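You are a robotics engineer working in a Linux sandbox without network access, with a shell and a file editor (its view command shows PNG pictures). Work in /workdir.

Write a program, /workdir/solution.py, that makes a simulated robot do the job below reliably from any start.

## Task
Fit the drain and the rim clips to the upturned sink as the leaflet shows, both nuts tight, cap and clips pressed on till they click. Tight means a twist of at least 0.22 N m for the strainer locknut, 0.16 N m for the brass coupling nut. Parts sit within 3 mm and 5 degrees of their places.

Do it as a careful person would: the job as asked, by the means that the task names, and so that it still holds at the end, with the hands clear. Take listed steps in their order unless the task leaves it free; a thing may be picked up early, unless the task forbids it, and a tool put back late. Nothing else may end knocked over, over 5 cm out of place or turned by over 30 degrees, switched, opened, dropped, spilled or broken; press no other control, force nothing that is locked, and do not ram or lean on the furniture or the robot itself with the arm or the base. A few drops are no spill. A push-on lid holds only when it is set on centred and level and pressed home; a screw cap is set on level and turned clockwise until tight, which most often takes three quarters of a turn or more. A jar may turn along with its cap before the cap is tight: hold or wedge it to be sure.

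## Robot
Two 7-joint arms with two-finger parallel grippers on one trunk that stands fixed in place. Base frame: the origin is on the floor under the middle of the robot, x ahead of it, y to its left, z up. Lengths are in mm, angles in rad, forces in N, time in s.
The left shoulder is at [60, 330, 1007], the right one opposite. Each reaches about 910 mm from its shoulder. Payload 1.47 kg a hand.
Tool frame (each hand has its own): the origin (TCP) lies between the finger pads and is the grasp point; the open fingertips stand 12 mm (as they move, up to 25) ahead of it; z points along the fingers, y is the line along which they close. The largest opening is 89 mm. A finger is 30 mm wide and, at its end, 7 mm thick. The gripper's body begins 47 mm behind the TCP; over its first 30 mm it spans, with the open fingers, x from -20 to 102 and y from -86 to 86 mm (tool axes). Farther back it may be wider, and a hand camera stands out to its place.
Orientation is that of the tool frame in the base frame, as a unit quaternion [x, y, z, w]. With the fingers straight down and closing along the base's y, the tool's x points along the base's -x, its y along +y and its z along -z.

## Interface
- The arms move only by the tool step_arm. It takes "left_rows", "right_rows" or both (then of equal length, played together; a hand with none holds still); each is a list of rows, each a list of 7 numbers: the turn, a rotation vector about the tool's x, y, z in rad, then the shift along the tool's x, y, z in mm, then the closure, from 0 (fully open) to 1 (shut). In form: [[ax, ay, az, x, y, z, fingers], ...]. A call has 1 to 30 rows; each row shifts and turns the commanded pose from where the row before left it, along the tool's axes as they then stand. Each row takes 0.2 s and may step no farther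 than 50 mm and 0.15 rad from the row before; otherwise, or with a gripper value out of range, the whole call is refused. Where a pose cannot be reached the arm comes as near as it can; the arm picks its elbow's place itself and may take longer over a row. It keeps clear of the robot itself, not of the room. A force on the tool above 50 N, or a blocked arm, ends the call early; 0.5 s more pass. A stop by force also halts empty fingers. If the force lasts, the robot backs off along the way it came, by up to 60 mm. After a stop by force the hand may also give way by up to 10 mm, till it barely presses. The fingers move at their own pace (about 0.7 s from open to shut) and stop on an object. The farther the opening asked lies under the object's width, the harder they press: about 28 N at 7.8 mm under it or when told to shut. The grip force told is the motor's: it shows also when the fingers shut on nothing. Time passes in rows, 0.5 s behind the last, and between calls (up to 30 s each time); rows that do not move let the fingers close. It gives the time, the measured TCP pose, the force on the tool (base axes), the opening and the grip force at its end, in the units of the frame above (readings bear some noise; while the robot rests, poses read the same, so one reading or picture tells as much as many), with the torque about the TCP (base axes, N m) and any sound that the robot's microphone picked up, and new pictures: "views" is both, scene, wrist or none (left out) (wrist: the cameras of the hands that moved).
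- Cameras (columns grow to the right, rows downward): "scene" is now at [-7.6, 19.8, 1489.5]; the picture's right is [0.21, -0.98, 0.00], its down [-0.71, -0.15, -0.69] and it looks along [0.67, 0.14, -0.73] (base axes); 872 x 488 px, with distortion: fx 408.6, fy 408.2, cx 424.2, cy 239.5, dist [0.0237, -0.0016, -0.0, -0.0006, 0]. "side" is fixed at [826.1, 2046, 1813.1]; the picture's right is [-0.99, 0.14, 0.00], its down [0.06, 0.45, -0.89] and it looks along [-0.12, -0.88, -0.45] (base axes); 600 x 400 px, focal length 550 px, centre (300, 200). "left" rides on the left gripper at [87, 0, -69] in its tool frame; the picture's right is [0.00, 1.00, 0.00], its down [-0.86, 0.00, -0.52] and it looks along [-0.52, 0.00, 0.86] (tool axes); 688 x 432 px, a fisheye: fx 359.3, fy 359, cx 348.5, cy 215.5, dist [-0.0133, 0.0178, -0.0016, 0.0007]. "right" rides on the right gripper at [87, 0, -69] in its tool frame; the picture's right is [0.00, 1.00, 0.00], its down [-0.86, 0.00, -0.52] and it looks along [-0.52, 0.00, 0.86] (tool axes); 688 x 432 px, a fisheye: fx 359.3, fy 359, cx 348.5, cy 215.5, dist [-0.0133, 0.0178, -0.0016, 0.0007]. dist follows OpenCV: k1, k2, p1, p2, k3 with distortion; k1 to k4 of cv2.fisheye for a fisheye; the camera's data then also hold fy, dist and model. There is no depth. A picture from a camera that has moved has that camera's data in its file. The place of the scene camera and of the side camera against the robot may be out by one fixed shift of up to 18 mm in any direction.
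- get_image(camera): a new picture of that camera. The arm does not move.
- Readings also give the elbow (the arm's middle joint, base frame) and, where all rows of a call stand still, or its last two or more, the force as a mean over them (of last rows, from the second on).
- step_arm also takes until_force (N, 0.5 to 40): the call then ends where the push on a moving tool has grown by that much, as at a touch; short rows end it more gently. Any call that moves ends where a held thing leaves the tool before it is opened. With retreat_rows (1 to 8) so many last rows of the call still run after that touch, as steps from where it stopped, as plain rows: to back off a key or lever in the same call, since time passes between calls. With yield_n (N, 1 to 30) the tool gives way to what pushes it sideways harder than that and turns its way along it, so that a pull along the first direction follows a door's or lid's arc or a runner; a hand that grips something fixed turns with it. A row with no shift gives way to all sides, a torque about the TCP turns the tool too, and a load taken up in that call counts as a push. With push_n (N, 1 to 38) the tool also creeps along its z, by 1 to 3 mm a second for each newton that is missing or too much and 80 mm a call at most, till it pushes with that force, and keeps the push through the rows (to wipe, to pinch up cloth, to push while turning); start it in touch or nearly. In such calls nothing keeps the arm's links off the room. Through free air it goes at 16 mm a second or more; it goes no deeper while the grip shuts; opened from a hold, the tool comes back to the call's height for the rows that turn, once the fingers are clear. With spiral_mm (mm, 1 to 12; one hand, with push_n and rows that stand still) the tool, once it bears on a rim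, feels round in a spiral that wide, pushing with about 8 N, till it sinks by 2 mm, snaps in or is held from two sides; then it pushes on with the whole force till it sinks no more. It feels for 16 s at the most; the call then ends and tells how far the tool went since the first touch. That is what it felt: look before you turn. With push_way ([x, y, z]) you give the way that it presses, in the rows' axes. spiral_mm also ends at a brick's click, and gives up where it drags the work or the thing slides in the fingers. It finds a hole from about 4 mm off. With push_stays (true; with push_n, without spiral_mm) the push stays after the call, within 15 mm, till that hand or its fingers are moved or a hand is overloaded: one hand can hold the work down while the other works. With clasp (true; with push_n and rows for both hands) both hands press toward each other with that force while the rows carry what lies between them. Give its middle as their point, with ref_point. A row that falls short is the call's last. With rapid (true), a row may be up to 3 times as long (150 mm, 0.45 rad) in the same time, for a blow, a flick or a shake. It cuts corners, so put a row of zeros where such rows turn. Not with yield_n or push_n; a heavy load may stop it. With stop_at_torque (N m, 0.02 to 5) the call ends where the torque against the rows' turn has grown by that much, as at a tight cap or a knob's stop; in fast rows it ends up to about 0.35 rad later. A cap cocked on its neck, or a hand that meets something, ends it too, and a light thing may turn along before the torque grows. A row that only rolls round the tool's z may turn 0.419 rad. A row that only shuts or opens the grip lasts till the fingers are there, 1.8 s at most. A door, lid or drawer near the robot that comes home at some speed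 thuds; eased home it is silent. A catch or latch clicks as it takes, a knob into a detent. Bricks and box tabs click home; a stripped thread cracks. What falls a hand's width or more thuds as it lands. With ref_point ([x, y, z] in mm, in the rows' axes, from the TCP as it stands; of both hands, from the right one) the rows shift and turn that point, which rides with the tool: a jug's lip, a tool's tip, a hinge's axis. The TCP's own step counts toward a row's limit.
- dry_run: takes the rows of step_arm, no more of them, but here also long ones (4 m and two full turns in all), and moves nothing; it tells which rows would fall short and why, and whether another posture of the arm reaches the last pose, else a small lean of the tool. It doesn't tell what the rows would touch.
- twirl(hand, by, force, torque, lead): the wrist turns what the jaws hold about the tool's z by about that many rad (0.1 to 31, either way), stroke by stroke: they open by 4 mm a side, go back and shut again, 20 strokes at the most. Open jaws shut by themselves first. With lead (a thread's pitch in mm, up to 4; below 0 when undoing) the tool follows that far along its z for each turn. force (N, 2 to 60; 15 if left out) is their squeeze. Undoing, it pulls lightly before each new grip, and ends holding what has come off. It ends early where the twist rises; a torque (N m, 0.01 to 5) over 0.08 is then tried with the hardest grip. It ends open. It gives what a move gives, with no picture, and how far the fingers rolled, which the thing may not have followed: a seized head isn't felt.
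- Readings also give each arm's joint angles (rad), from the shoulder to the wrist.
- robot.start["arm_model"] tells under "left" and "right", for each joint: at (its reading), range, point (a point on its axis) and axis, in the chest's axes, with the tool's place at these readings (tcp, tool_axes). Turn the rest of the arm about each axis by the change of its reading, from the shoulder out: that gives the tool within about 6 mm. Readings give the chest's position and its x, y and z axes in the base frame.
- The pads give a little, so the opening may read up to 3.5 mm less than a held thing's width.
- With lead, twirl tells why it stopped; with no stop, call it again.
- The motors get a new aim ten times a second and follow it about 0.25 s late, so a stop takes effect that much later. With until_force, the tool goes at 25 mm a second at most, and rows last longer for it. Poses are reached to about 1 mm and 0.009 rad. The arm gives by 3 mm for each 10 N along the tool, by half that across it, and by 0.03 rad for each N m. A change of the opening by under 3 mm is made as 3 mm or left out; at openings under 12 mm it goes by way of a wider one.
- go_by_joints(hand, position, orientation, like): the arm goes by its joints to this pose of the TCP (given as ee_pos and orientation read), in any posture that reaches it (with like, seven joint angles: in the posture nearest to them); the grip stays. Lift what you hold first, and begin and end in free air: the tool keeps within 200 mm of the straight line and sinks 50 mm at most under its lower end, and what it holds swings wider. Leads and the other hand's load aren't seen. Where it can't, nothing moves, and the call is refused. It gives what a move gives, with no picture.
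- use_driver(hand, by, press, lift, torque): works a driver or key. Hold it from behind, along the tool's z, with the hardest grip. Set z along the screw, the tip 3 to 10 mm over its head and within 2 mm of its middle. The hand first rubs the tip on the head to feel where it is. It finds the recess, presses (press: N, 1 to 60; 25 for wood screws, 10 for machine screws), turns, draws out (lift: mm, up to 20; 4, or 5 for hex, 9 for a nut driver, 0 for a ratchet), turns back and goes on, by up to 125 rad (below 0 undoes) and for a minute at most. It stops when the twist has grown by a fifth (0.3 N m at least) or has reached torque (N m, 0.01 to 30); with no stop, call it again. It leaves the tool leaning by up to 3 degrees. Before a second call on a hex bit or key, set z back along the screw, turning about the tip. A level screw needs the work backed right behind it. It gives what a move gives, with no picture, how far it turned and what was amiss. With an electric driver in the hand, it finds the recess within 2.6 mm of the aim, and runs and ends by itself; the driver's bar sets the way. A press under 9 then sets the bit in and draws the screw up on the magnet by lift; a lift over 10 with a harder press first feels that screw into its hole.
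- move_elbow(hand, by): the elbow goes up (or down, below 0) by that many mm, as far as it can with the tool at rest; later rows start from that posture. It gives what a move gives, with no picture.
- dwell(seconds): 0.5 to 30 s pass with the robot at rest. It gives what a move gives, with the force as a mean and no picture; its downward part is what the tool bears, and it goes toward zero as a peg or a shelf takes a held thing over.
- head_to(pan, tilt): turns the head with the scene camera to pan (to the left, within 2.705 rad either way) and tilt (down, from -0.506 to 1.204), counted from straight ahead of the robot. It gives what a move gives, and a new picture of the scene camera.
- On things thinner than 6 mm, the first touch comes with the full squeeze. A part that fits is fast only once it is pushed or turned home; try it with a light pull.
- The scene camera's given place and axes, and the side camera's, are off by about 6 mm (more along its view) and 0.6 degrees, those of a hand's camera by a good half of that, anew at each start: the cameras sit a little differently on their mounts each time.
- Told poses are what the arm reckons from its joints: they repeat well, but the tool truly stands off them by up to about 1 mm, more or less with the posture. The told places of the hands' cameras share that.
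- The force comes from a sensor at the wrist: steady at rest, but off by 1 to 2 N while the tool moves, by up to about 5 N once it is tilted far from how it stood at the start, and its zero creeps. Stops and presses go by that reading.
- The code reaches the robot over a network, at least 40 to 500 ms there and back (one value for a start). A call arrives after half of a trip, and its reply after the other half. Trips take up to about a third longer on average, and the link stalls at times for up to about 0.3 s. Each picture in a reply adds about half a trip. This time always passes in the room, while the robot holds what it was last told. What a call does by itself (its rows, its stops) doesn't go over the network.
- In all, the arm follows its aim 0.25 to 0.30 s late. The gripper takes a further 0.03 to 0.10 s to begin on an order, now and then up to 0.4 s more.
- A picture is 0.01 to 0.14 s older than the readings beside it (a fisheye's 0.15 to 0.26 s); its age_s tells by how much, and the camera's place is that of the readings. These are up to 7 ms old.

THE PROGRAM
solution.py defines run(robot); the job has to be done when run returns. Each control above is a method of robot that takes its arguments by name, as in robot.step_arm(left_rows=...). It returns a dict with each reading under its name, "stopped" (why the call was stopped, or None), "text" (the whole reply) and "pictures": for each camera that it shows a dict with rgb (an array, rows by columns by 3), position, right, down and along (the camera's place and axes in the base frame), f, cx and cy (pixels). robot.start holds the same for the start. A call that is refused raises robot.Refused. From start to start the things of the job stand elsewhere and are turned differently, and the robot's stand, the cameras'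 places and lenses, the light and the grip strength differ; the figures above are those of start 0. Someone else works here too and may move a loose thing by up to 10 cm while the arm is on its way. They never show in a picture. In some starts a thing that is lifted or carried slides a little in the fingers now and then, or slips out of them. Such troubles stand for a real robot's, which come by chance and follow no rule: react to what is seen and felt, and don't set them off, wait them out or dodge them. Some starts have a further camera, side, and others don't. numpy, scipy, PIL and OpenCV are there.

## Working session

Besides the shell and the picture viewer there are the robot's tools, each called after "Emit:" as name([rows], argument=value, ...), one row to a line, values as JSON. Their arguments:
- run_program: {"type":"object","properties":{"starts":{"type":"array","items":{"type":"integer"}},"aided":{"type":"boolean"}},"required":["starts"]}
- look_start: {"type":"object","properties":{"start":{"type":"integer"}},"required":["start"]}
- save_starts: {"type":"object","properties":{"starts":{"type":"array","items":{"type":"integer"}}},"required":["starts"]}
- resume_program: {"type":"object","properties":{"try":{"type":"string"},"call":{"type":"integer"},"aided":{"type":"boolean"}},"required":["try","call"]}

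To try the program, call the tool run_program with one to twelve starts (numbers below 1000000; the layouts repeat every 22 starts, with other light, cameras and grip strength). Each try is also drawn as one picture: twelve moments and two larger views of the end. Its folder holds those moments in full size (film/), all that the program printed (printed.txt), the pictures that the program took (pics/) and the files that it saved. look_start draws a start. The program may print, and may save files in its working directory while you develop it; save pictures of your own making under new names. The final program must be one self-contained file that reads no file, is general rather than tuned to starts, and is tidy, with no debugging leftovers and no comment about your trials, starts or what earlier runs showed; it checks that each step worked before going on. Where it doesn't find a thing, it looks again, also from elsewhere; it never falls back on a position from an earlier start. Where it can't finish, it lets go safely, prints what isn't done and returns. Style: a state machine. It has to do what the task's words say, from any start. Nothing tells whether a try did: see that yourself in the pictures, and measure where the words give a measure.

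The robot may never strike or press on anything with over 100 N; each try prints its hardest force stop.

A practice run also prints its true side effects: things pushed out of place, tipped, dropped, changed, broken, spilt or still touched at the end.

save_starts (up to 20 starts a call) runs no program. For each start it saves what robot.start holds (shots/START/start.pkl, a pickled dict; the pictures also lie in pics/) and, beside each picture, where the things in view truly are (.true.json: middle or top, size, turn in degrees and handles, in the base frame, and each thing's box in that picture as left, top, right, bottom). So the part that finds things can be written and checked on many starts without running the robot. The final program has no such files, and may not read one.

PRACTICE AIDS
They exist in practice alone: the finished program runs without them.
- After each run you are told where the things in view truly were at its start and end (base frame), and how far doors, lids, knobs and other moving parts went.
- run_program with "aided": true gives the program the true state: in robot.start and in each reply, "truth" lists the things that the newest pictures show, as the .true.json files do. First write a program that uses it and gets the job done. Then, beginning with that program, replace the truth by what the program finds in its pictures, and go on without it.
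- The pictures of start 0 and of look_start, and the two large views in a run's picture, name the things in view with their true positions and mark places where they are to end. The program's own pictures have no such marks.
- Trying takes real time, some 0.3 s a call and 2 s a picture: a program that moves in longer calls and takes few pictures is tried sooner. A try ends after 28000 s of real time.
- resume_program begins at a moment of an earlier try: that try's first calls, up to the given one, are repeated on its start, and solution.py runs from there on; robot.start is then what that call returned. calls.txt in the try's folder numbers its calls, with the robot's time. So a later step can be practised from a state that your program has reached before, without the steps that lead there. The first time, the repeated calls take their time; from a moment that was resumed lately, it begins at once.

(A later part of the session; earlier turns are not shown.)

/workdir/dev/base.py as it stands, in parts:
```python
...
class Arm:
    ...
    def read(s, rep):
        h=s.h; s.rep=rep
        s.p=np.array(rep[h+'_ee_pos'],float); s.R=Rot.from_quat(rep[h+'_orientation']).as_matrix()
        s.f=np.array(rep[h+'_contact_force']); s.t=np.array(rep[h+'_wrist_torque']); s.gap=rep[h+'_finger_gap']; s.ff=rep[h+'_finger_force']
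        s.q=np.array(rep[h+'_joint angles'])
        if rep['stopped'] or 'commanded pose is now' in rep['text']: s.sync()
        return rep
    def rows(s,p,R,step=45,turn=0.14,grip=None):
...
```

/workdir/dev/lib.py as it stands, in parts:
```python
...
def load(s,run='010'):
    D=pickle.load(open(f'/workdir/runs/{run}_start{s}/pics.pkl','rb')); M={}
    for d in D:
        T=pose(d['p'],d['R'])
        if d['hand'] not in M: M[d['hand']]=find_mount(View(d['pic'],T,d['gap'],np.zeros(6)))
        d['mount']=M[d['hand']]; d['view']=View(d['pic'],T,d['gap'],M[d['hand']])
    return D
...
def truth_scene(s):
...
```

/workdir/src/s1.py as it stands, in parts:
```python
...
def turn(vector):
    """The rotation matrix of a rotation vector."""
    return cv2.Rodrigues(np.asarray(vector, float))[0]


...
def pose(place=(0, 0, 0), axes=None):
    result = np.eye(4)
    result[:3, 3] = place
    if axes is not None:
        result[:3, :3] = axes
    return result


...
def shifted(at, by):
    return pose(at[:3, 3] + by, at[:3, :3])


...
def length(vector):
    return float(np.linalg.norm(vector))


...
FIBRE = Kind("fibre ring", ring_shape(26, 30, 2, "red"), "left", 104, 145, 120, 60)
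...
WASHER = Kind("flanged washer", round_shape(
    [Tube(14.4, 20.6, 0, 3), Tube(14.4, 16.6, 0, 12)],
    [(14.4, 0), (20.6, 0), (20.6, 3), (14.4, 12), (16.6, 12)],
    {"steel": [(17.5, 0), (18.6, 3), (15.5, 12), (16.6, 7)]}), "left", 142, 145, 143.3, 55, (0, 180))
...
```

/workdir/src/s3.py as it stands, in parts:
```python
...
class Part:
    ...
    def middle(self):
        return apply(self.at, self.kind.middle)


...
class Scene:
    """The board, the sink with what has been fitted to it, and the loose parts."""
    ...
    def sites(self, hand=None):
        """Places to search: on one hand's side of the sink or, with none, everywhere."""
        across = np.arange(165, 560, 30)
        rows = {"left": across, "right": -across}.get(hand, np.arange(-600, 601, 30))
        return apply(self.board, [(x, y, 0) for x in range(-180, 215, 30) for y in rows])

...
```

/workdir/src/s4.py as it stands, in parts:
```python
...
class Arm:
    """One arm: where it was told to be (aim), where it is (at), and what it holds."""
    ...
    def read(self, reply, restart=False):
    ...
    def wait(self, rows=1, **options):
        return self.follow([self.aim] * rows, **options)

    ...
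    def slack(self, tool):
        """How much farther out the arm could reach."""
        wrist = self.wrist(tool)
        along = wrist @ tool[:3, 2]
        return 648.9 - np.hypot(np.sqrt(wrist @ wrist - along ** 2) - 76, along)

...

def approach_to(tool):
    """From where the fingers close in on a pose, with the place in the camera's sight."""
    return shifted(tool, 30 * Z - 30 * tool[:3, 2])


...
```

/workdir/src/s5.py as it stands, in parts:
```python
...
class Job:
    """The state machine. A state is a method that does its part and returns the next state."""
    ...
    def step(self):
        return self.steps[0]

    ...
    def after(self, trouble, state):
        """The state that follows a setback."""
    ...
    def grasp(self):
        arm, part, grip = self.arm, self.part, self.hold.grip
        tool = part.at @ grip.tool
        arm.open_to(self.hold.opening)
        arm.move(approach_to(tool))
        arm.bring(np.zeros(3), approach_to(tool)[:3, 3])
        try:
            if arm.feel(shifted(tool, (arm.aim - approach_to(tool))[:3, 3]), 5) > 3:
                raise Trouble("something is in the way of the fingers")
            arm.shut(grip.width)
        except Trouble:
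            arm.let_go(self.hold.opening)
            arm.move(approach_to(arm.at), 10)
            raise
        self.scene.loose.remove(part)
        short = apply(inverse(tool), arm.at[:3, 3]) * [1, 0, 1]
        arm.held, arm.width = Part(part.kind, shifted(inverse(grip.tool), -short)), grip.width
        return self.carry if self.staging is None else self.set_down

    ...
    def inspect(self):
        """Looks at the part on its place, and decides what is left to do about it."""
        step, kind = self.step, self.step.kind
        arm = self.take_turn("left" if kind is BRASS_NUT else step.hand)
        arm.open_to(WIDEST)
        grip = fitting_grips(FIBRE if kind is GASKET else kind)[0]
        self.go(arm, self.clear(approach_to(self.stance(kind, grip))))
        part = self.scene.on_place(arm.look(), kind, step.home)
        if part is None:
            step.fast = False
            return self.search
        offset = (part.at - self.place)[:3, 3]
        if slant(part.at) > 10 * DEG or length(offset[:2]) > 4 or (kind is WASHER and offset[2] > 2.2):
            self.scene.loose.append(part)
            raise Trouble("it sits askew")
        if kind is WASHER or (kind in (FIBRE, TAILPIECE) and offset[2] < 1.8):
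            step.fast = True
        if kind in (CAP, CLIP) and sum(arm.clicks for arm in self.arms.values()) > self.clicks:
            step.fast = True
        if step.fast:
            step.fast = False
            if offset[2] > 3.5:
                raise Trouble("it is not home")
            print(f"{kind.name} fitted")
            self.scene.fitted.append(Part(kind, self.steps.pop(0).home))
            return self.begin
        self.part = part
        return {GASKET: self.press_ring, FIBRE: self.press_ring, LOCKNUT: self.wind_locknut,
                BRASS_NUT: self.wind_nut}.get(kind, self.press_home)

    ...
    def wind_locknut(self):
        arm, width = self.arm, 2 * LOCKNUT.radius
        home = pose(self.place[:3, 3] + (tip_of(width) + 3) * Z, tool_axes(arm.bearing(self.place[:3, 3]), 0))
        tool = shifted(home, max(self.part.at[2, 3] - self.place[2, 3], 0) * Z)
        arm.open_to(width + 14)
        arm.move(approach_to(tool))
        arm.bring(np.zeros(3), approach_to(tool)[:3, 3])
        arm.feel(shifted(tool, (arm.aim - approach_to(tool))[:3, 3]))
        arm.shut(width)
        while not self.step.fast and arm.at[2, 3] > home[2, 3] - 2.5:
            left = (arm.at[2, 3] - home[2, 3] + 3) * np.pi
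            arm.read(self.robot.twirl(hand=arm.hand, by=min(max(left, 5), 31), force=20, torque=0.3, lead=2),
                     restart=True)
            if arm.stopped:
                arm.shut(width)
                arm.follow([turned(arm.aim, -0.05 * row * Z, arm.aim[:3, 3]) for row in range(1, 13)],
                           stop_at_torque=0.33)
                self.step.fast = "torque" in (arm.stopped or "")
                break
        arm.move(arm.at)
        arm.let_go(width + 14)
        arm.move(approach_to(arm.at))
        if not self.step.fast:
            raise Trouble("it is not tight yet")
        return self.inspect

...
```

```bash
cd /workdir; cat > dev/smoke.py <<'E'
exec(open('/workdir/dev/lib.py').read())
class Fake:
    class Refused(Exception): pass
    def __init__(s,n):
        s.start=pickle.load(open(f'/workdir/shots/{n}/start.pkl','rb')); s.t=0; s.calls=0; s.minslack=1e9
        s.T={h:pose(s.start[h+'_ee_pos'],Rotation.from_quat(s.start[h+'_orientation']).as_matrix()) for h in('left','right')}; s.g={h:88.8 for h in s.T}; s.n=0
    def reply(s,stopped=None,text=''):
        s.calls+=1; r={'stopped':stopped,'text':text,'time_s':s.t}
        for h,T in s.T.items():
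            r.update({h+'_ee_pos':T[:3,3],h+'_orientation':Rotation.from_matrix(T[:3,:3]).as_quat(),h+'_contact_force':[0,0,0],h+'_joint angles':[0]*7,h+'_finger_gap':s.g[h]})
        return r
    def go_by_joints(s,hand,position,orientation,like): s.T[hand]=pose(position,Rotation.from_quat(orientation).as_matrix()); s.t+=4; return s.reply()
    def twirl(s,hand,**k): s.t+=100; s.T[hand]=shifted(s.T[hand],-Z*0); return s.reply('torque')
    def step_arm(s,left_rows=None,right_rows=None,ref_point=(0,0,0),rapid=False,**k):
        h='left' if left_rows else 'right'; rows=left_rows or right_rows; assert 1<=len(rows)<=30; import json; json.dumps([rows,k,list(ref_point)]); a=J.arms[h]
        for r in rows:
            st=pose(np.add(r[3:6],ref_point),turn(r[:3]))@pose(-np.array(ref_point,float)); m=3 if rapid else 1
            assert length(st[:3,3])<=50*m and length(r[:3])<=0.15*m,(r,J.name); s.T[h]=s.T[h]@st; s.t+=0.2
            sl=a.slack(s.T[h])
            if sl<0: print('   slack %.0f'%sl,J.name,J.step.kind.name if J.steps else '')
            if J.name in('carry','search','approach','set_down','finish','plan') and J.scene.loose:
                pass
        s.t+=0.65; g=88.8*(1-rows[-1][6]); s.g[h]=g if not s.width or g>s.width else s.width
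        if 'stop_at_torque' in k: s.n+=1; return s.reply('torque' if s.n>8 or J.name=='wind_locknut' else None)
        return s.reply(text='heard: snap' if 'push_n' in k and J.name=='press_home' else '')
    width=0
for n in eval(sys.argv[1]):
    TS=truth_scene(n); F=Fake(n); J=Job(F); t0=time.time()
    Arm.look=lambda s: (s.wait(),type('V',(),{'tool':s.at}))[1]
    find_sink=lambda v: TS.sink
    def survey(s,view,kinds,sites,tipped):
        for p in TS.loose:
            if p.kind in kinds and min(np.linalg.norm(sites[:,:2]-p.middle[:2],axis=1))<30 and p not in s.loose and not getattr(p,'seen',0): s.loose.append(p); p.seen=1
    Scene.survey=survey; Scene.study=lambda s,v,p:p; Scene.sight=lambda *a:True
    Scene.on_place=lambda s,v,k,h:Part(k,shifted(s.sink@h,Z*(0 if J.step.fast or k in(WASHER,FIBRE) else 3)))
    find_in_hand=lambda v,k,e:Part(k,e)
    if not hasattr(Arm,'oshut'): Arm.oshut=Arm.shut; Arm.olet=Arm.let_go; Arm.ofeel=Arm.feel
    def shut(s,w): F.width=w; s.oshut(w)
    def let(s,g): F.width=0; s.olet(g)
    def feel(s,goal,force=4):
        if J.name=='press_ring': goal=shifted(goal,3*Z)
        return s.ofeel(goal,force)
    Arm.shut,Arm.let_go,Arm.feel=shut,let,feel; Arm.press=lambda s,f,d:-Z
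    state=J.locate; log=[]
    while state:
        J.name=state.__name__; log.append('%s %.0f'%(J.name,F.t))
        try: state=state()
        except Trouble as e: state=J.after(e,state)
    if len(sys.argv)>2: print(', '.join(log))
    print(n,'sim %.0f calls %d cpu %.0f'%(F.t,F.calls,time.time()-t0),flush=True)
E
python3 dev/smoke.py "[0]" v 2>&1 | tail -30
```

```text
rubber gasket fitted
fibre ring fitted
locknut fitted
flanged washer fitted
tailpiece fitted
coupling nut fitted
cap fitted
rim clip fitted
rim clip fitted
rim clip fitted
rim clip fitted
All parts are fitted.
locate 0, begin 9, search 9, plan 12, approach 12, grasp 15, carry 20, align 24, insert 27, release 28, inspect 31, press_ring 33, inspect 40, begin 42, plan 42, approach 42, grasp 46, carry 51, align 55, insert 58, release 62, inspect 65, begin 67, plan 67, approach 67, grasp 70, carry 75, align 80, insert 83, release 86, inspect 90, wind_locknut 91, inspect 203, begin 206, plan 206, approach 206, grasp 209, carry 214, align 218, insert 221, release 223, inspect 227, begin 229, search 229, plan 234, approach 234, grasp 237, carry 242, align 246, insert 249, release 251, inspect 255, press_home 256, inspect 262, begin 264, plan 264, approach 264, grasp 268, carry 272, align 277, insert 280, release 286, inspect 289, wind_nut 296, inspect 376, begin 378, search 378, plan 383, approach 383, grasp 386, carry 391, align 396, insert 399, release 401, inspect 404, press_home 406, inspect 413, begin 416, plan 416, approach 416, grasp 423, carry 428, align 438, insert 440, release 443, inspect 446, press_home 448, inspect 457, begin 460, plan 460, approach 460, grasp 465, set_down 470, plan 476, approach 476, grasp 481, carry 486, align 491, insert 493, release 496, inspect 499, press_home 501, inspect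 509, begin 513, search 513, plan 519, approach 519, grasp 525, carry 529, align 539, insert 541, release 544, inspect 547, press_home 549, inspect 558, begin 561, plan 561, approach 561, grasp 566, set_down 571, plan 577, approach 577, grasp 580, carry 585, align 591, insert 593, release 596, inspect 599, press_home 601, inspect 609, begin 613, finish 613, report 618
0 sim 618 calls 324 cpu 28
```

Emit:
run_program(starts=[0,1,3,5,7,8,18,13], aided=true)

```text
start 0: the program ran to its end; ended at 1231 s after 544 calls; force stops 0; side effects: none; picture: runs/013_start0/film.png
truly, at the start (base frame, mm): rubber drain gasket middle [590.0, 345.0, 762.0], turned -90.0 degrees; fiber friction ring middle [590.0, 437.0, 761.0], turned -90.0 degrees; flanged tailpiece washer middle [685.0, 437.0, 766.0], turned -90.0 degrees; chrome tailpiece middle [764.0, -78.0, 789.0], turned -62.0 degrees; strainer locknut middle [685.0, 345.0, 766.0], turned -90.0 degrees; brass coupling nut middle [590.0, -177.0, 760.0], turned -90.0 degrees; pipe dust cap middle [590.0, -85.0, 760.0], turned -90.0 degrees; sink rim clip middle [779.0, 425.0, 759.0], turned -31.0 degrees; sink rim clip middle [570.0, 562.0, 759.0], turned 90.0 degrees; sink rim clip middle [705.0, -292.0, 759.0], turned -113.0 degrees; sink rim clip middle [765.0, -134.0, 759.0], turned 110.0 degrees; upturned bar sink middle [710.0, 130.0, 824.0], turned -90.0 degrees; sink kit board middle [710.0, 130.0, 750.0], turned -90.0 degrees
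truly, at the end (base frame, mm): rubber drain gasket middle [711.0, 129.0, 854.0], turned -117.0 degrees; fiber friction ring middle [710.0, 128.0, 857.0], turned -118.0 degrees; flanged tailpiece washer middle [711.0, 129.0, 900.0], turned -121.0 degrees; chrome tailpiece middle [711.0, 129.0, 935.0], turned -50.0 degrees; strainer locknut middle [710.0, 129.0, 865.0], turned -109.0 degrees; brass coupling nut middle [710.0, 129.0, 895.0], turned -69.0 degrees; pipe dust cap middle [711.0, 129.0, 969.0], turned -90.0 degrees; sink rim clip middle [770.0, 264.0, 777.0], turned 90.0 degrees; sink rim clip middle [604.0, 512.0, 759.0], turned 71.0 degrees; sink rim clip middle [770.0, -6.0, 776.0], turned -90.0 degrees; sink rim clip middle [650.0, -6.0, 776.0], turned -91.0 degrees
 [ 0.3 -0.8 -0.1] tilt 10 slid [-0.3 -0.5 -0. ] [ 0.  -0.3 -0. ]
   sight False [710.1 130.7 752. ] 0.1 [[710.0, 129.0, 824.0]]
1187 insert
!! rim clip, insert: the arm fell short
1187 recover
1189 set_down
!! rim clip, set_down: the arm fell short
1197 recover
1199 carry
   look 72 l [765.5 320.5 814.7] -90/61/9
   in hand rim clip [767.2 298.3 806.1] sl 9 sc 0.75 err [ 0.2 -0.7 -0.9] tilt 9 slid [ 0.2  0.1 -0.2] [-0.2 -0.4  0.1]
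   sight True [711.5 129.3 752. ] 0.5 [[710.0, 129.0, 824.0]]
1209 align
   look 73 l [767.  297.2 804.3] -89/60/9
   in hand rim clip [769.1 275.1 795.9] sl 10 sc 0.70 err [ 0.1 -0.9 -0.1] tilt 10 slid [ 0.1 -0.  -0.2] [ 0.  -0.5 -0. ]
   sight True [711.6 129.6 752. ] 0.6 [[710.0, 129.0, 824.0]]
1214 insert
!! rim clip, insert: the arm fell short
1214 recover
1216 carry
!! rim clip, carry: the arm fell short
1218 give_up
!! rim clip, give_up: the arm fell short
1226 finish
1231 report
Not done: rim clip, rim clip

                                                                                                                                                                                                                                                                                                                                                                                                                                                                                                                                                                                                                                                                                                                                                                                                                                                                                                                                                                                                                                                                                                                                                                                                                                                                                                                                                                                                                                                                                                                                                            
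END 1231.0 left: ['rim clip', 'rim clip']

start 1: the program ran to its end; ended at 1112 s after 484 calls; force stops 0; side effects: none; picture: runs/013_start1/film.png
truly, at the start (base frame, mm): rubber drain gasket middle [590.0, 345.0, 762.0], turned -90.0 degrees; fiber friction ring middle [590.0, 437.0, 761.0], turned -90.0 degrees; flanged tailpiece washer middle [685.0, 437.0, 766.0], turned -90.0 degrees; chrome tailpiece middle [685.0, -85.0, 789.0], turned -90.0 degrees; strainer locknut middle [685.0, 345.0, 766.0], turned -90.0 degrees; brass coupling nut middle [590.0, -177.0, 760.0], turned -90.0 degrees; pipe dust cap middle [590.0, -85.0, 760.0], turned -90.0 degrees; sink rim clip middle [686.0, 512.0, 759.0], turned 148.0 degrees; sink rim clip middle [669.0, 540.0, 759.0], turned -41.0 degrees; sink rim clip middle [763.0, -219.0, 759.0], turned -35.0 degrees; sink rim clip middle [762.0, -116.0, 759.0], turned -154.0 degrees
truly, at the end (base frame, mm): rubber drain gasket middle [709.0, 131.0, 854.0], turned -118.0 degrees; fiber friction ring middle [710.0, 131.0, 857.0], turned -120.0 degrees; flanged tailpiece washer middle [710.0, 132.0, 900.0], turned -122.0 degrees; chrome tailpiece middle [710.0, 132.0, 935.0], turned -78.0 degrees; strainer locknut middle [709.0, 132.0, 865.0], turned -110.0 degrees; brass coupling nut middle [709.0, 132.0, 895.0], turned -74.0 degrees; pipe dust cap middle [710.0, 132.0, 969.0], turned -60.0 degrees; sink rim clip middle [769.0, 267.0, 776.0], turned 90.0 degrees; sink rim clip middle [649.0, 267.0, 776.0], turned 89.0 degrees; sink rim clip middle [649.0, -3.0, 776.0], turned -90.0 degrees; sink rim clip middle [769.0, -3.0, 776.0], turned -89.0 degrees
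0.2 -0.4 -1.5] tilt 1 slid [-0.3  0.4  0.1] [-0.1 -0.3  0. ]
   sight True [706.8 132.3 752. ] -1.1 [[709.0, 132.0, 824.0]]
1069 align
   look 64 l [650.3 290.5 798.8] -91/61/0
   in hand rim clip [650.2 267.3 791.2] sl 0 sc 0.71 err [ 0.2  0.3 -1.8] tilt 1 slid [-0.1 -0.7  0.1] [ 0.1 -0.2 -0.1]
   sight True [706.9 132.4 752. ] -1.1 [[709.0, 132.0, 824.0]]
1074 insert
   feel left 2.4 [650.  290.  783.2] f [ 0.6  2.  -0.4] part [649.8 266.7   3. ]
1078 release
1083 inspect
   look 65 l [650.1 316.9 828.8] -91/60/0
   on_place rim clip [649.3 267.2 777.3] sl 0 sc 0.73 err [-0.7  0.2  0.3] tilt 0
1086 press_home
   feel left 8.1 [641.9 273.5 825.3] f [ 0.4  2.  -0.3]  
   > 1098.3 ['heard: snap'] 
   press 26 4.6 [ -3.8   1.4 -19. ] [641.7 273.5 823.9] clicks 2
1101 inspect
   look 66 l [650.4 316.6 829.1] -91/60/0
   on_place rim clip [649.5 267.1 776.4] sl 0 sc 0.78 err [0.5 0.1 0.4] tilt 0
rim clip fitted
1105 begin
1105 finish
1112 report
All parts are fitted.

                                                                                                                                                                                                                                                                                                                                                                                                                                                                                                                                                                                                                                                                                                                                                                                                                                                                                                                                                                                                                                                                                                                                                                                                                                                                                                                                                                                                                                                                             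                                                                               
END 1111.9 left: []

start 3: the program ran to its end; ended at 2169 s after 1163 calls; force stops 0; side effects: none; picture: runs/013_start3/film.png
truly, at the start (base frame, mm): rubber drain gasket middle [590.0, 295.0, 762.0], turned -90.0 degrees; fiber friction ring middle [590.0, 387.0, 761.0], turned -90.0 degrees; flanged tailpiece washer middle [685.0, 387.0, 766.0], turned -90.0 degrees; chrome tailpiece middle [685.0, -135.0, 789.0], turned -90.0 degrees; strainer locknut middle [685.0, 295.0, 766.0], turned -90.0 degrees; brass coupling nut middle [590.0, -227.0, 760.0], turned -90.0 degrees; pipe dust cap middle [769.0, -114.0, 760.0], turned -95.0 degrees; sink rim clip middle [737.0, 474.0, 759.0], turned 35.0 degrees; sink rim clip middle [555.0, 504.0, 759.0], turned 132.0 degrees; sink rim clip middle [762.0, -289.0, 759.0], turned 80.0 degrees; sink rim clip middle [756.0, -177.0, 759.0], turned 154.0 degrees
truly, at the end (base frame, mm): rubber drain gasket middle [711.0, 80.0, 854.0], turned -60.0 degrees; fiber friction ring middle [711.0, 80.0, 857.0], turned -105.0 degrees; flanged tailpiece washer middle [689.0, 420.0, 758.0], turned -95.0 degrees; chrome tailpiece middle [685.0, -135.0, 789.0], turned -90.0 degrees; strainer locknut middle [710.0, 80.0, 865.0], turned -114.0 degrees; brass coupling nut middle [590.0, -227.0, 760.0], turned -90.0 degrees; pipe dust cap middle [769.0, -114.0, 760.0], turned -95.0 degrees; sink rim clip middle [737.0, 474.0, 759.0], turned 35.0 degrees; sink rim clip middle [555.0, 504.0, 759.0], turned 132.0 degrees; sink rim clip middle [763.0, -289.0, 759.0], turned 80.0 degrees; sink rim clip middle [756.0,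 -177.0, 759.0], turned 155.0 degrees
.8 410.6 876.2] 8/35/0
   study flanged washer [688.7 420.4 758. ] sl 180 sc 0.72 err [-0.3  0.4  0. ] tilt 0
!! flanged washer, plan: there is no way to get hold of it
2145 recover
2149 plan
   look 120 l [614.8 409.7 877.2] 8/35/0
   study flanged washer [688.5 420.4 758. ] sl 180 sc 0.71 err [-0.5  0.4  0. ] tilt 0
!! flanged washer, plan: there is no way to get hold of it
2152 recover
2156 plan
   look 121 l [613.9 409.4 878.5] 8/35/0
   study flanged washer [688.  420.5 765.3] sl 3 sc 0.74 err [-1.   0.5  7.3] tilt 0
2159 approach left 20/-2/-2 w 33 c 0.1 
   look 122 l [688.5 423.3 848.9] 20/-2/-2
   study flanged washer [693.4 421.4 760.3] sl 172 sc 0.54 err [4.4 1.4 2.3] tilt 0
!! flanged washer, approach: its pose is not clear
2163 give_up
2163 finish
2169 report
Not done: flanged washer, tailpiece, coupling nut, cap, rim clip, rim clip, rim clip, rim clip

                                                                                                                                                                                                                                                                                                                                                                                                                                                                                                                                                                                                                                                                                                                                                                                                                                                                                                                                                                                                                                                                                                                                                                                                                                                                                                                                                                                                                                                                                                                                           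                 
END 2168.6 left: ['flanged washer', 'tailpiece', 'coupling nut', 'cap', 'rim clip', 'rim clip', 'rim clip', 'rim clip']

start 5: the program ran to its end; ended at 663 s after 334 calls; force stops 0; side effects: none; picture: runs/013_start5/film.png
truly, at the start (base frame, mm): rubber drain gasket middle [590.0, 395.0, 762.0], turned -90.0 degrees; fiber friction ring middle [590.0, 487.0, 761.0], turned -90.0 degrees; flanged tailpiece washer middle [685.0, 487.0, 766.0], turned -90.0 degrees; chrome tailpiece middle [736.0, -38.0, 789.0], turned 36.0 degrees; strainer locknut middle [685.0, 395.0, 766.0], turned -90.0 degrees; brass coupling nut middle [590.0, -127.0, 760.0], turned -90.0 degrees; pipe dust cap middle [590.0, -35.0, 760.0], turned -90.0 degrees; sink rim clip middle [745.0, 505.0, 759.0], turned 23.0 degrees; sink rim clip middle [630.0, 588.0, 759.0], turned 7.0 degrees; sink rim clip middle [627.0, -240.0, 759.0], turned -170.0 degrees; sink rim clip middle [753.0, -93.0, 759.0], turned 128.0 degrees; upturned bar sink middle [710.0, 180.0, 824.0], turned -90.0 degrees; sink kit board middle [710.0, 180.0, 750.0], turned -90.0 degrees
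truly, at the end (base frame, mm): rubber drain gasket middle [711.0, 180.0, 854.0], turned -110.0 degrees; fiber friction ring middle [711.0, 180.0, 857.0], turned -122.0 degrees; flanged tailpiece washer middle [710.0, 180.0, 900.0], turned -120.0 degrees; chrome tailpiece middle [710.0, 180.0, 935.0], turned 56.0 degrees; strainer locknut middle [711.0, 180.0, 865.0], turned -130.0 degrees; brass coupling nut middle [568.0, -148.0, 760.0], turned -91.0 degrees; pipe dust cap middle [591.0, -35.0, 760.0], turned -90.0 degrees; sink rim clip middle [746.0, 505.0, 759.0], turned 23.0 degrees; sink rim clip middle [631.0, 588.0, 759.0], turned 7.0 degrees; sink rim clip middle [628.0, -240.0, 759.0], turned -170.0 degrees; sink rim clip middle [754.0, -94.0, 759.0], turned 128.0 degrees
upling nut [687.3 158.7 989.7] sl 0 sc 0.79 err [-0.7 -0.3 -0.3] tilt 3 slid [-0.1 -0.   0. ] [ 0. -0.  0.]
   sight True [709.3 180.6 752. ] -0.1 [[711.0, 180.0, 824.0]]
642 insert
!! coupling nut, insert: the arm fell short
642 recover
644 carry
   look 50 r [ 654.8  126.4 1016.2] 45/57/0
   in hand coupling nut [663.  134.5 998.2] sl 0 sc 0.82 err [ 0.  -0.5 -0.8] tilt 3 slid [ 0.1  0.  -0. ] [0. 0. 0.]
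   sight True [709.9 180.4 752. ] -0.1 [[711.0, 180.0, 824.0]]
646 align
   look 51 r [ 679.5  149.9 1010. ] 45/57/0
   in hand coupling nut [687.7 158.  991.8] sl 0 sc 0.77 err [-0.3 -0.  -1.2] tilt 3 slid [-0.1 -0.   0. ] [0. 0. 0.]
   sight True [709.8 180.6 752. ] -0.1 [[711.0, 180.0, 824.0]]
651 insert
!! coupling nut, insert: the arm fell short
651 give_up
!! coupling nut, give_up: the arm fell short
655 finish
663 report
Not done: coupling nut, cap, rim clip, rim clip, rim clip, rim clip

                                                                                                                                                                                                                                                                                                                                                                                                                                                                                                                                                                                                                                                                                                                                                                                                                                                                                                                                                                                                                                                                                                                                                                                                                                                                                                                                                                                                                                                                                                                                                            
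END 663.4 left: ['coupling nut', 'cap', 'rim clip', 'rim clip', 'rim clip', 'rim clip']

start 7: the program ran to its end; ended at 1126 s after 630 calls; force stops 0; side effects: none; picture: runs/013_start7/film.png
truly, at the start (base frame, mm): rubber drain gasket middle [590.0, 345.0, 762.0], turned -90.0 degrees; fiber friction ring middle [590.0, 437.0, 761.0], turned -90.0 degrees; flanged tailpiece washer middle [685.0, 437.0, 766.0], turned -90.0 degrees; chrome tailpiece middle [761.0, -115.0, 789.0], turned 142.0 degrees; strainer locknut middle [685.0, 345.0, 766.0], turned -90.0 degrees; brass coupling nut middle [590.0, -177.0, 760.0], turned -90.0 degrees; pipe dust cap middle [590.0, -85.0, 760.0], turned -90.0 degrees; sink rim clip middle [732.0, 426.0, 759.0], turned -159.0 degrees; sink rim clip middle [698.0, 561.0, 759.0], turned 101.0 degrees; sink rim clip middle [751.0, -214.0, 759.0], turned 168.0 degrees; sink rim clip middle [685.0, -177.0, 773.0], turned -90.0 degrees; upturned bar sink middle [710.0, 130.0, 824.0], turned -90.0 degrees
truly, at the end (base frame, mm): rubber drain gasket middle [709.0, 131.0, 854.0], turned -123.0 degrees; fiber friction ring middle [708.0, 131.0, 857.0], turned -144.0 degrees; flanged tailpiece washer middle [708.0, 131.0, 900.0], turned 177.0 degrees; chrome tailpiece middle [709.0, 131.0, 935.0], turned 92.0 degrees; strainer locknut middle [709.0, 131.0, 865.0], turned -113.0 degrees; brass coupling nut middle [709.0, 131.0, 895.0], turned -69.0 degrees; pipe dust cap middle [709.0, 131.0, 969.0], turned -88.0 degrees; sink rim clip middle [769.0, 266.0, 776.0], turned 90.0 degrees; sink rim clip middle [649.0, 266.0, 776.0], turned 90.0 degrees; sink rim clip middle [648.0, -4.0, 776.0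], turned -89.0 degrees; sink rim clip middle [768.0, -4.0, 776.0], turned -91.0 degrees
03.5] -90/61/0
   in hand rim clip [648.2 266.5 791.6] sl 0 sc 0.75 err [-0.8 -1.5 -4.4] tilt 1 slid [0.1 0.  0. ] [-0.  -0.1  0. ]
   sight True [709.  133.3 752. ] 0.5 [[708.0, 131.0, 824.0]]
1085 insert
   feel left 8.8 [647.5 292.7 795.2] f [-0.1 -0.3 -1. ] part [647.6 267.8  10.5]
   feel left 10.1 [647.6 293.3 795.4] f [ 0.5  0.  -1.3] part [647.7 268.4  10.7]
   feel left 0.0 [647.8 290.6 786. ] f [-0.3  0.1 -1.7] part [648.  265.7   1.3]
1094 release
1098 inspect
   look 70 l [647.3 315.9 828.8] -89/60/0
   on_place rim clip [648.1 267.  778. ] sl 0 sc 0.75 err [-0.9  1.   1. ] tilt 0
1100 press_home
   feel left 6.0 [645.5 269.6 825.3] f [ 0.6 -0.3 -1. ]  
   > 1109.6 ['heard: snap'] 
   press 26 3.4 [ -1.7   0.8 -14.5] [644.8 270.4 824.3] clicks 2
1112 inspect
   look 71 l [646.8 316.2 829.4] -89/60/0
   on_place rim clip [648.3 266.8 776.7] sl 0 sc 0.76 err [-0.7  0.8  0.7] tilt 0
rim clip fitted
1116 begin
1116 finish
1126 report
All parts are fitted.

                                                                                                                                                                                                                                                                                                                                                                                                                                                                                                                                                                                                                                                                                                                                                                                                                                                                                                                                                                                                                                                                                                                                                                                                                                                                                                                                                                                    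                                                                                                                                                                        
END 1125.5 left: []

start 8: the program ran to its end; ended at 7128 s after 4923 calls; force stops 1, the hardest at 50 N; side effects: none; picture: runs/013_start8/film.png
truly, at the start (base frame, mm): rubber drain gasket middle [590.0, 295.0, 762.0], turned -90.0 degrees; fiber friction ring middle [590.0, 387.0, 761.0], turned -90.0 degrees; flanged tailpiece washer middle [685.0, 387.0, 766.0], turned -90.0 degrees; chrome tailpiece middle [738.0, -175.0, 789.0], turned -33.0 degrees; strainer locknut middle [685.0, 295.0, 766.0], turned -90.0 degrees; brass coupling nut middle [590.0, -227.0, 760.0], turned -90.0 degrees; pipe dust cap middle [590.0, -135.0, 760.0], turned -90.0 degrees; sink rim clip middle [647.0, 460.0, 759.0], turned -51.0 degrees; sink rim clip middle [704.0, 451.0, 759.0], turned -147.0 degrees; sink rim clip middle [561.0, -337.0, 759.0], turned -4.0 degrees; sink rim clip middle [735.0, -100.0, 759.0], turned 138.0 degrees
truly, at the end (base frame, mm): rubber drain gasket middle [710.0, 80.0, 854.0], turned -60.0 degrees; fiber friction ring middle [710.0, 80.0, 857.0], turned -107.0 degrees; flanged tailpiece washer middle [710.0, 352.0, 758.0], turned -90.0 degrees; chrome tailpiece middle [738.0, -175.0, 789.0], turned -33.0 degrees; strainer locknut middle [710.0, 80.0, 865.0], turned -154.0 degrees; brass coupling nut middle [590.0, -227.0, 760.0], turned -90.0 degrees; pipe dust cap middle [590.0, -135.0, 760.0], turned -90.0 degrees; sink rim clip middle [647.0, 460.0, 759.0], turned -51.0 degrees; sink rim clip middle [704.0, 451.0, 759.0], turned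 -147.0 degrees; sink rim clip middle [561.0, -337.0, 759.0], turned -4.0 degrees; sink rim clip middle [735.0, -100.0, 759.0], turned 138.0 degrees
50.9 780.5] f [-1.4  1.7 -1.1]  
   shut 33 32.4
7101 carry
7101 set_down
   feel left 2.8 [709.7 350.9 781.3] f [-1.5  1.7 -0.5] part [710.2 350.5  -0.3]
7107 plan
7107 approach left -48/0/0 w 33 c 0.3 
   look 487 l [709.8 350.6 840.9] -48/-1/0
   study flanged washer [710. 351. 758.] sl 0 sc 0.84 err [-0. -1. -0.] tilt 0
7109 grasp
   feel left 0.0 [709.9 350.9 781.3] f [-1.8  1.7 -0.8]  
   shut 33 32.7
7115 carry
7115 set_down
   feel left 3.0 [709.8 351.6 781.2] f [-1.8  1.6 -0.3] part [709.6 351.7  -0.1]
7121 plan
7121 approach left -59/0/0 w 33 c 0.5 
   look 488 l [710.2 350.2 841.3] -59/0/0
   study flanged washer [711.2 348.8 758. ] sl 180 sc 0.55 err [ 1.2 -3.2 -0. ] tilt 0
!! flanged washer, approach: its pose is not clear
7123 give_up
7123 finish
7128 report
Not done: flanged washer, tailpiece, coupling nut, cap, rim clip, rim clip, rim clip, rim clip

                                                                                                                                                                                                                                                                                                                                                                                                                                                                                                                                                                                                                                                                                                                                                                                                                                                                                                                                                                                                                                                                                                                                                                                                                                                                                                                                                                                                                            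                                                                                                                                
END 7128.0 left: ['flanged washer', 'tailpiece', 'coupling nut', 'cap', 'rim clip', 'rim clip', 'rim clip', 'rim clip']

start 18: the program ran to its end; ended at 1017 s after 501 calls; force stops 0; side effects: none; picture: runs/013_start18/film.png
truly, at the start (base frame, mm): rubber drain gasket middle [590.0, 345.0, 762.0], turned -90.0 degrees; fiber friction ring middle [590.0, 437.0, 761.0], turned -90.0 degrees; flanged tailpiece washer middle [685.0, 437.0, 766.0], turned -90.0 degrees; chrome tailpiece middle [719.0, -65.0, 789.0], turned -162.0 degrees; strainer locknut middle [685.0, 345.0, 766.0], turned -90.0 degrees; brass coupling nut middle [590.0, -177.0, 760.0], turned -90.0 degrees; pipe dust cap middle [782.0, -60.0, 760.0], turned -178.0 degrees; sink rim clip middle [693.0, 554.0, 759.0], turned 129.0 degrees; sink rim clip middle [627.0, 576.0, 752.0], turned 90.0 degrees; sink rim clip middle [534.0, -211.0, 752.0], turned -173.0 degrees; sink rim clip middle [731.0, -156.0, 759.0], turned -41.0 degrees
truly, at the end (base frame, mm): rubber drain gasket middle [710.0, 127.0, 854.0], turned -115.0 degrees; fiber friction ring middle [709.0, 126.0, 857.0], turned -120.0 degrees; chrome tailpiece middle [709.0, 127.0, 935.0], turned -148.0 degrees; strainer locknut middle [709.0, 127.0, 865.0], turned -112.0 degrees; brass coupling nut middle [709.0, 127.0, 895.0], turned -72.0 degrees; pipe dust cap middle [709.0, 127.0, 969.0], turned -163.0 degrees; sink rim clip middle [769.0, 262.0, 777.0], turned 90.0 degrees; sink rim clip middle [601.0, 508.0, 759.0], turned -13.0 degrees; sink rim clip middle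 [649.0, -8.0, 776.0], turned -90.0 degrees; sink rim clip middle [769.0, -8.0, 776.0], turned -90.0 degrees
0.   0.1  0. ] [-0.1  0.   0. ]
   sight False [710.6 129.1 752. ] 0.4 [[709.0, 127.0, 824.0]]
983 insert
!! rim clip, insert: the arm fell short
983 recover
985 set_down
!! rim clip, set_down: the arm fell short
990 recover
992 carry
   look 68 l [764.  319.6 815.7] -89/63/9
   in hand rim clip [766.1 295.7 805.6] sl 9 sc 0.75 err [ 1.1 -1.3 -4.4] tilt 9 slid [ 0.2 -0.  -0.4] [-0.2 -0.4  0. ]
   sight True [713.5 128.6 752. ] 0.7 [[709.0, 127.0, 824.0]]
1000 align
   look 69 l [767.5 296.9 806. ] -88/64/9
   in hand rim clip [769.7 273.9 797.4] sl 9 sc 0.75 err [ 0.7 -0.1 -3.6] tilt 9 slid [ 1.   0.  -1.5] [-1.3  0.2 -0.2]
   sight True [713.3 128.2 752. ] 0.6 [[709.0, 127.0, 824.0]]
1004 insert
!! rim clip, insert: the arm fell short
1004 recover
1006 carry
!! rim clip, carry: the arm fell short
1007 give_up
!! rim clip, give_up: the arm fell short
1012 finish
!! rim clip, finish: the arm fell short
1017 report
Not done: rim clip, rim clip

                                                                                                                                                                                                                                                                                                                                                                                                                                                                                                                                                                                                                                                                                                                                                                                                                                                                                                                                                                                                                                                                                                                                                                                                                                                                                                                                                                                      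                                                                                                                                                                      
END 1016.9 left: ['rim clip', 'rim clip']

start 13: the program ran to its end; ended at 1630 s after 830 calls; force stops 0; side effects: none; picture: runs/013_start13/film.png
truly, at the start (base frame, mm): rubber drain gasket middle [590.0, 295.0, 762.0], turned -90.0 degrees; fiber friction ring middle [590.0, 387.0, 761.0], turned -90.0 degrees; flanged tailpiece washer middle [685.0, 387.0, 766.0], turned -90.0 degrees; chrome tailpiece middle [762.0, -241.0, 789.0], turned -33.0 degrees; strainer locknut middle [685.0, 295.0, 766.0], turned -90.0 degrees; brass coupling nut middle [590.0, -227.0, 760.0], turned -90.0 degrees; pipe dust cap middle [590.0, -135.0, 760.0], turned -90.0 degrees; sink rim clip middle [768.0, 356.0, 759.0], turned 157.0 degrees; sink rim clip middle [768.0, 282.0, 759.0], turned -10.0 degrees; sink rim clip middle [659.0, -313.0, 759.0], turned -5.0 degrees; sink rim clip middle [751.0, -137.0, 759.0], turned -47.0 degrees; upturned bar sink middle [710.0, 80.0, 824.0], turned -90.0 degrees
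truly, at the end (base frame, mm): rubber drain gasket middle [710.0, 80.0, 854.0], turned -60.0 degrees; fiber friction ring middle [711.0, 79.0, 857.0], turned -118.0 degrees; flanged tailpiece washer middle [688.0, 421.0, 758.0], turned -89.0 degrees; chrome tailpiece middle [762.0, -241.0, 789.0], turned -33.0 degrees; strainer locknut middle [710.0, 79.0, 865.0], turned -112.0 degrees; brass coupling nut middle [590.0, -227.0, 760.0], turned -90.0 degrees; pipe dust cap middle [590.0, -135.0, 760.0], turned -90.0 degrees; sink rim clip middle [769.0, 356.0, 759.0], turned 157.0 degrees; sink rim clip middle [768.0, 281.0, 759.0], turned -10.0 degrees; sink rim clip middle [659.0, -313.0, 759.0], turned -6.0 degrees; sink rim clip middle [751.0, -137.0, 759.0], turned -47.0 degrees
r
1585 plan
   look 87 l [616.1 411.8 879.3] 8/35/0
   study flanged washer [686.5 421.  765.6] sl 2 sc 0.64 err [-0.5  1.   7.6] tilt 0
1589 approach left 18/-1/-1 w 33 c 0.1 
   look 88 l [687.8 422.9 848.8] 18/-1/-1
   study flanged washer [691.2 422.  765.4] sl 2 sc 0.56 err [4.2 2.  7.4] tilt 0
1593 grasp
   feel left 0.0 [690.9 422.6 788.5] f [-0.1 -0.2  1.1]  
!! flanged washer, grasp: the fingers did not get hold of it
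1606 recover
1610 plan
1610 approach left 12/0/-2 w 33 c 0.1 
   look 89 l [689.7 423.8 848.2] 12/1/-2
   study flanged washer [691.3 422.1 765.3] sl 2 sc 0.55 err [3.3 2.1 7.3] tilt 0
1613 grasp
   feel left 0.0 [691.7 423.  788.1] f [ 0.  -0.2  0.9]  
!! flanged washer, grasp: the fingers did not get hold of it
1626 give_up
1626 finish
1630 report
Not done: flanged washer, tailpiece, coupling nut, cap, rim clip, rim clip, rim clip, rim clip

                                                                                                                                                                                                                                                                                                                                                                                                                                                                                                                                                                                                                                                                                                                                                                                                                                                                                                                                                                                                                                                                                                                                                                                                                                                                                                                                                                                                                                                                                                                                                            
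END 1629.9 left: ['flanged washer', 'tailpiece', 'coupling nut', 'cap', 'rim clip', 'rim clip', 'rim clip', 'rim clip']
```

```bash
cd /workdir; cut -c1-170 runs/013_start1/printed.txt | grep -v "^   look\|^ *$" | head -190
```

```text
0 locate
8 begin
8 search
   survey rubber [589.  345.8] 0.90; fibre  [588.4 437.8] 0.93; locknu [683.9 345.8] 0.82; flange [683.7 437.8] 0.73; rim cl [667.6 540.8] 0.82; rim cl [684.1 512.7] 0.79
14 plan
14 approach left 0/0/0 w 8.5 c 0.0 
   study rubber gasket [589.5 345.1 762. ] sl 0 sc 0.83 err [-0.5  0.1  0. ] tilt 0
31 grasp
   feel left 0.0 [589.4 319.5 785.8] f [-0.1  0.2 -0.3]  
   shut 8.5 8.4
39 carry
   in hand rubber gasket [654.9 158.8 915.3] sl 1 sc 0.77 err [-0.1  0.8  0.3] tilt 0 slid [-0.3 -0.2  0.1] [ 0.3 -0.2 -0. ]
   sight True [709.9 129.9 752. ] -1.2 [[710.0, 130.0, 824.0]]
45 align
   in hand rubber gasket [708.9 129.8 902.8] sl 0 sc 0.78 err [-0.1  0.8 -0.2] tilt 1 slid [-0.3 -0.1  0.2] [ 0.2 -0.2 -0. ]
   sight True [710.3 130.  752. ] -1.2 [[710.0, 130.0, 824.0]]
50 insert
53 release
57 inspect
   on_place rubber gasket [709.8 130.3 873.7] sl 2 sc 0.81 err [-0.2  0.3 -0.3] tilt 3
60 press_ring
   feel left 23.4 [710.6 130.7 898.3] f [-0.6  0.7  0.8]  
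   push 15 [ -0.  -0. -10.] [710.4 130.1 895. ] f [-6.8  2.2 14. ] gap 54.3 clicks 0
   > 71.5  stopped in row 7 (left hand): the held thing left the tool; the commanded pose is now the measured one
   push 26 [ -0.  -0. -10.] [710.3 130.  878.7] f [-1.   0.9  0.8] gap 50.7 clicks 0
75 inspect
   on_place rubber gasket [710.1 130.2 853.2] sl 1 sc 0.81 err [ 0.1  0.2 -0.8] tilt 0
rubber gasket fitted
78 begin
78 plan
78 approach left 15/0/0 w 60 c 0.0 
   study fibre ring [589.5 437.3 761.1] sl 0 sc 0.64 err [-0.5  0.3  0.1] tilt 0
83 grasp
   feel left 0.0 [589.2 436.1 778.9] f [-0.2  0.2 -0.1]  
   shut 60 59.3
92 carry
   in hand fibre ring [653.1 146.4 914. ] sl 1 sc 0.59 err [0.1 0.4 0. ] tilt 1 slid [ 0.4  0.  -0.7] [-0.4 -0.5 -0. ]
   sight True [710.3 130.  752. ] -1.2 [[711.0, 130.0, 824.0]]
97 align
   in hand fibre ring [710.4 129.7 901.2] sl 0 sc 0.55 err [-0.6  0.7  0.2] tilt 1 slid [ 0.1  0.1 -0.3] [-0.2  0.  -0. ]
   sight True [710.9 129.8 752. ] -1.2 [[711.0, 130.0, 824.0]]
103 insert
   feel left 3.3 [710.  129.8 876.1] f [-0.1  0.1  0.2] part [711.1 129.5 106. ]
109 release
113 inspect
   on_place fibre ring [710.6 129.8 856.5] sl 1 sc 0.70 err [-0.4  0.8 -0.5] tilt 0
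fibre ring fitted
116 begin
116 plan
116 approach left -2/0/0 w 59 c 0.0 
   study locknut [684.9 345.5 766.9] sl 0 sc 0.63 err [-0.1  0.5  0.9] tilt 0
123 grasp
   feel left 0.0 [685.2 345.3 782.8] f [0.  0.1 0. ]  
   shut 59 59.3
131 carry
   in hand locknut [653.9 146.7 919.3] sl 0 sc 0.67 err [-0.1  0.7  0.3] tilt 1 slid [ 0.3 -0.   0. ] [ 0.1 -0.4 -0. ]
   sight True [710.7 130.2 752. ] -1.2 [[711.0, 130.0, 824.0]]
137 align
   in hand locknut [710.7 130.9 907.7] sl 0 sc 0.60 err [-0.3 -0.1 -0.3] tilt 1 slid [-0.2 -0.   0.3] [ 0.1 -0.2  0. ]
   sight True [710.7 130.  752. ] -1.2 [[711.0, 130.0, 824.0]]
143 insert
   feel left 11.4 [710.2 130.  890.1] f [0.3 0.6 0.6] part [710.4 130.  115.3]
148 release
152 inspect
   on_place locknut [710.3 130.  874.1] sl 1 sc 0.84 err [0.3 0.  0.1] tilt 0
156 wind_locknut
   feel left 0.0 [710.6 129.4 891.2] f [0.3 0.1 0.1]  
   shut 59.00000000000001 59.3
   > 272.7  the twist at the wrist rose to the torque asked for
   shut 59.00000000000001 58.3
   > 275.6  stopped in row 2 (left hand): the torque grew by the amount asked; the commanded pose is now the measured one
280 inspect
   on_place locknut [710.8 130.  866.6] sl 3 sc 0.79 err [ 0.8 -0.   1.6] tilt 0
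locknut fitted
283 begin
283 plan
283 approach left 15/0/0 w 33 c 0.0 
   study flanged washer [684.6 437.3 766. ] sl 0 sc 0.87 err [-0.4  0.3 -0. ] tilt 0
287 grasp
   feel left 0.0 [684.8 437.2 788.7] f [-0.2 -0.1  0. ]  
   shut 33 31.9
296 carry
   in hand flanged washer [657.4 145.2 919.2] sl 0 sc 0.72 err [-0.6  0.2  0.2] tilt 0 slid [-0.5  0.   0.2] [-0.  -0.2 -0. ]
   sight True [710.  130.2 752. ] -1.2 [[710.0, 130.0, 824.0]]
302 align
   in hand flanged washer [709.8 130.3 906.8] sl 0 sc 0.70 err [-1.2  0.3 -0.2] tilt 0 slid [-0.2 -0.   0.1] [ 0.  -0.2  0. ]
   sight True [709.7 130.3 752. ] -1.2 [[710.0, 130.0, 824.0]]
308 insert
   feel left 0.0 [710.6 130.1 923.1] f [0.3 0.2 1.4] part [709.8 130.4 141.6]
310 release
315 inspect
   on_place flanged washer [710.7 130.1 901.4] sl 0 sc 0.78 err [0.7 0.1 1.4] tilt 0
flanged washer fitted
318 begin
318 search
   survey rim cl [667.6 540.8] 0.82; rim cl [684.1 512.7] 0.79; tailpi [686.1 -83.6] 0.51; coupli [ 590.8 -175.6] 0.77; cap [591.1 -83.8] 0.53; rim cl [ 763.9 -114. ] 0.8
325 plan
325 approach right 27/60/0 w 38 c 0.0 
   study tailpiece [684.8 -83.6 789.5] sl 0 sc 0.87 err [-0.2  1.4  0.5] tilt 0
341 grasp
   feel left 0.0 [673.7 -86.9 811.3] f [ 0.6 -0.8  0.2]  
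   shut 38 37.6
350 carry
   in hand tailpiece [626.7  84.6 959.5] sl 0 sc 0.54 err [-1.3  1.6  0.5] tilt 0 slid [ 0.6 -0.1 -0.1] [0.1 0.4 0.2]
   sight True [709.9 131.8 752. ] -1.2 [[710.0, 130.0, 824.0]]
356 align
   in hand tailpiece [710.1 131.2 946.3] sl 0 sc 0.89 err [-0.9  1.2  1.3] tilt 1 slid [-0.2  0.2  0.1] [-0.2 -0.1 -0.3]
   sight True [709.7 131.7 752. ] -1.2 [[710.0, 130.0, 824.0]]
362 insert
   feel left 9.7 [699.9 125.5 965.1] f [ 1.1 -0.3  0.7] part [710.1 131.1 154.2]
   press 19 7.2 [ -2.1  -1.7 -27.8] [700.  125.4 957.9] clicks 0
374 release
378 inspect
   on_place tailpiece [709.3 131.4 936.4] sl 0 sc 0.91 err [-0.7  1.4  1.4] tilt 0
tailpiece fitted
381 begin
381 plan
381 approach right 24/60/0 w 54.5 c 0.0 
   study coupling nut [ 589.9 -175.6  760.5] sl 0 sc 0.82 err [-0.1  1.4  0.5] tilt 0
386 grasp
   feel left 0.0 [ 578.4 -178.6  777.1] f [ 0.8 -0.5 -0.2]  
   shut 54.5 54.0
395 carry
   in hand coupling nut [652.8 100.6 996.6] sl 3 sc 0.82 err [-1.2  1.6  0.6] tilt 0 slid [-0.  -0.1  0.3] [0.3 3.3 0.5]
   sight True [709.9 131.7 752. ] -1.2 [[710.0, 130.0, 824.0]]
401 align
   in hand coupling nut [709.6 131.4 985.1] sl 0 sc 0.80 err [-0.4  1.4  0.1] tilt 3 slid [-0.1 -0.1  0.1] [0.  0.1 0.1]
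   sight True [709.3 131.1 752. ] -1.2 [[710.0, 130.0, 824.0]]
408 insert
   feel left 11.5 [700.1 126.3 922.6] f [ 0.2 -0.7  0. ] part [709.9 131.5 144.2]
414 release
419 inspect
   on_place coupling nut [709.4 130.7 904.5] sl 1 sc 0.69 err [-0.6  0.7  0.5] tilt 0
433 wind_nut
   feel left 0.0 [697.5 133.3 914.3] f [ 0.8  2.2 -0.6]  
!! coupling nut, wind_nut: the fingers did not get hold of it
555 recover
558 inspect
   on_place coupling nut [707.9 130.1 896.6] sl 2 sc 0.65 err [-1.1  0.1  0.6] tilt 0
564 wind_nut
   feel left 0.0 [696.5 133.9 905. ] f [ 0.6  2.2 -0.8]  
   > 587.3  stopped in row 9 (left hand): the torque grew by the amount asked; the commanded pose is now the measured one
   > 593.3  stopped in row 4 (left hand): the torque grew by the amount asked; the commanded pose is now the measured one
598 inspect
   on_place coupling nut [707.9 131.6 895.7] sl 1 sc 0.69 err [-1.1  0.6  0.7] tilt 0
coupling nut fitted
601 begin
601 search
   survey rim cl [667.6 540.8] 0.82; rim cl [684.1 512.7] 0.79; cap [590.2 -83.9] 0.58; rim cl [ 762.7 -114.1] 0.81; rim cl [ 762.9 -217.4] 0.80; rim cl [ 499.  -134.5] 0
616 plan
616 approach right 4/60/0 w 44.6 c 0.1 
   study cap [589.2 -83.8 760.6] sl 0 sc 0.81 err [-0.8  1.2  0.6] tilt 0
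   study cap [589.3 -85.  760.5] sl 0 sc 0.85 err [-0.7 -0.   0.5] tilt 0
   study cap [589.8 -84.  760.5] sl 0 sc 0.82 err [-0.2  1.   0.5] tilt 0
   study cap [589.4 -85.  760.5] sl 0 sc 0.83 err [-0.6 -0.   0.5] tilt 0
!! cap, approach: its pose is not clear
642 recover
646 plan
646 approach right -2/60/0 w 44.6 c 0.1 
   study cap [589.5 -84.  760.4] sl 0 sc 0.80 err [-0.5  1.   0.4] tilt 0
650 grasp
   feel left 0.0 [579.4 -82.9 777.4] f [ 0.3 -0.5 -0.1]  
   shut 44.6 44.8
658 carry
   in hand cap [651.2 101.2 996.2] sl 0 sc 0.78 err [-0.8  0.2 -0.8] tilt 0 slid [-0.   0.   0.1] [-0.  0.  0.]
   sight True [709.  132.5 752. ] -1.2 [[709.0, 131.0, 824.0]]
666 align
   in hand cap [707.9 134.2 984.5] sl 0 sc 0.77 err [-0.1  0.2 -0.5] tilt 0 slid [-0.2 -0.   0. ] [ 0. -0.  0.]
   sight False [709.  132.5 752. ] -1.2 [[709.0, 131.0, 824.0]]
672 insert
   feel left 11.8 [699.1 128.2 997.1] f [ 0.3 -0.7 -0.2] part [708.3 133.  219. ]
   feel left 13.6 [699.9 128.  997.3] f [ 0.4 -0.4 -0.1] part [709.1 132.8 219.2]
   feel left 14.7 [700.8 129.2 998.4] f [ 0.2 -0.4  0.8] part [710.  134.1 220.3]
   feel left 14.6 [700.  129.  998.2] f [-0.1 -0.4 -0.2] part [709.2 133.9 220.1]
   feel left 14.1 [698.5 127.3 997.5] f [ 0.5 -0.4  0.2] part [707.7 132.2 219.4]
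   feel left 3.2 [699.7 126.4 987. ] f [ 0.3 -0.3  0.9] part [708.9 131.3 208.9]
701 release
706 inspect
   on_place cap [708.2 132.1 969.5] sl 1 sc 0.90 err [-0.8  1.1 -0.5] tilt 0
713 press_home
   feel left 9.7 [ 704.3  129.  1007.8] f [ 0.2 -0.2  0.8]  
   > 726.9 ['heard: snap'] 
   press 26 5.2 [ -1.6  -0.2 -32.5] [ 703.8  128.8 1006.7] clicks 1
730 inspect
   on_place cap [708.1 132.6 968.4] sl 1 sc 0.90 err [-0.9  1.6 -0.6] tilt 0
cap fitted
733 begin
733 plan
733 approach right 26/15/0 w 28 c 1.3 stage
   study rim clip [ 761.7 -114.4  758.7] sl 90 sc 0.78 err [-0.3  1.6 -0.3] tilt 90
```

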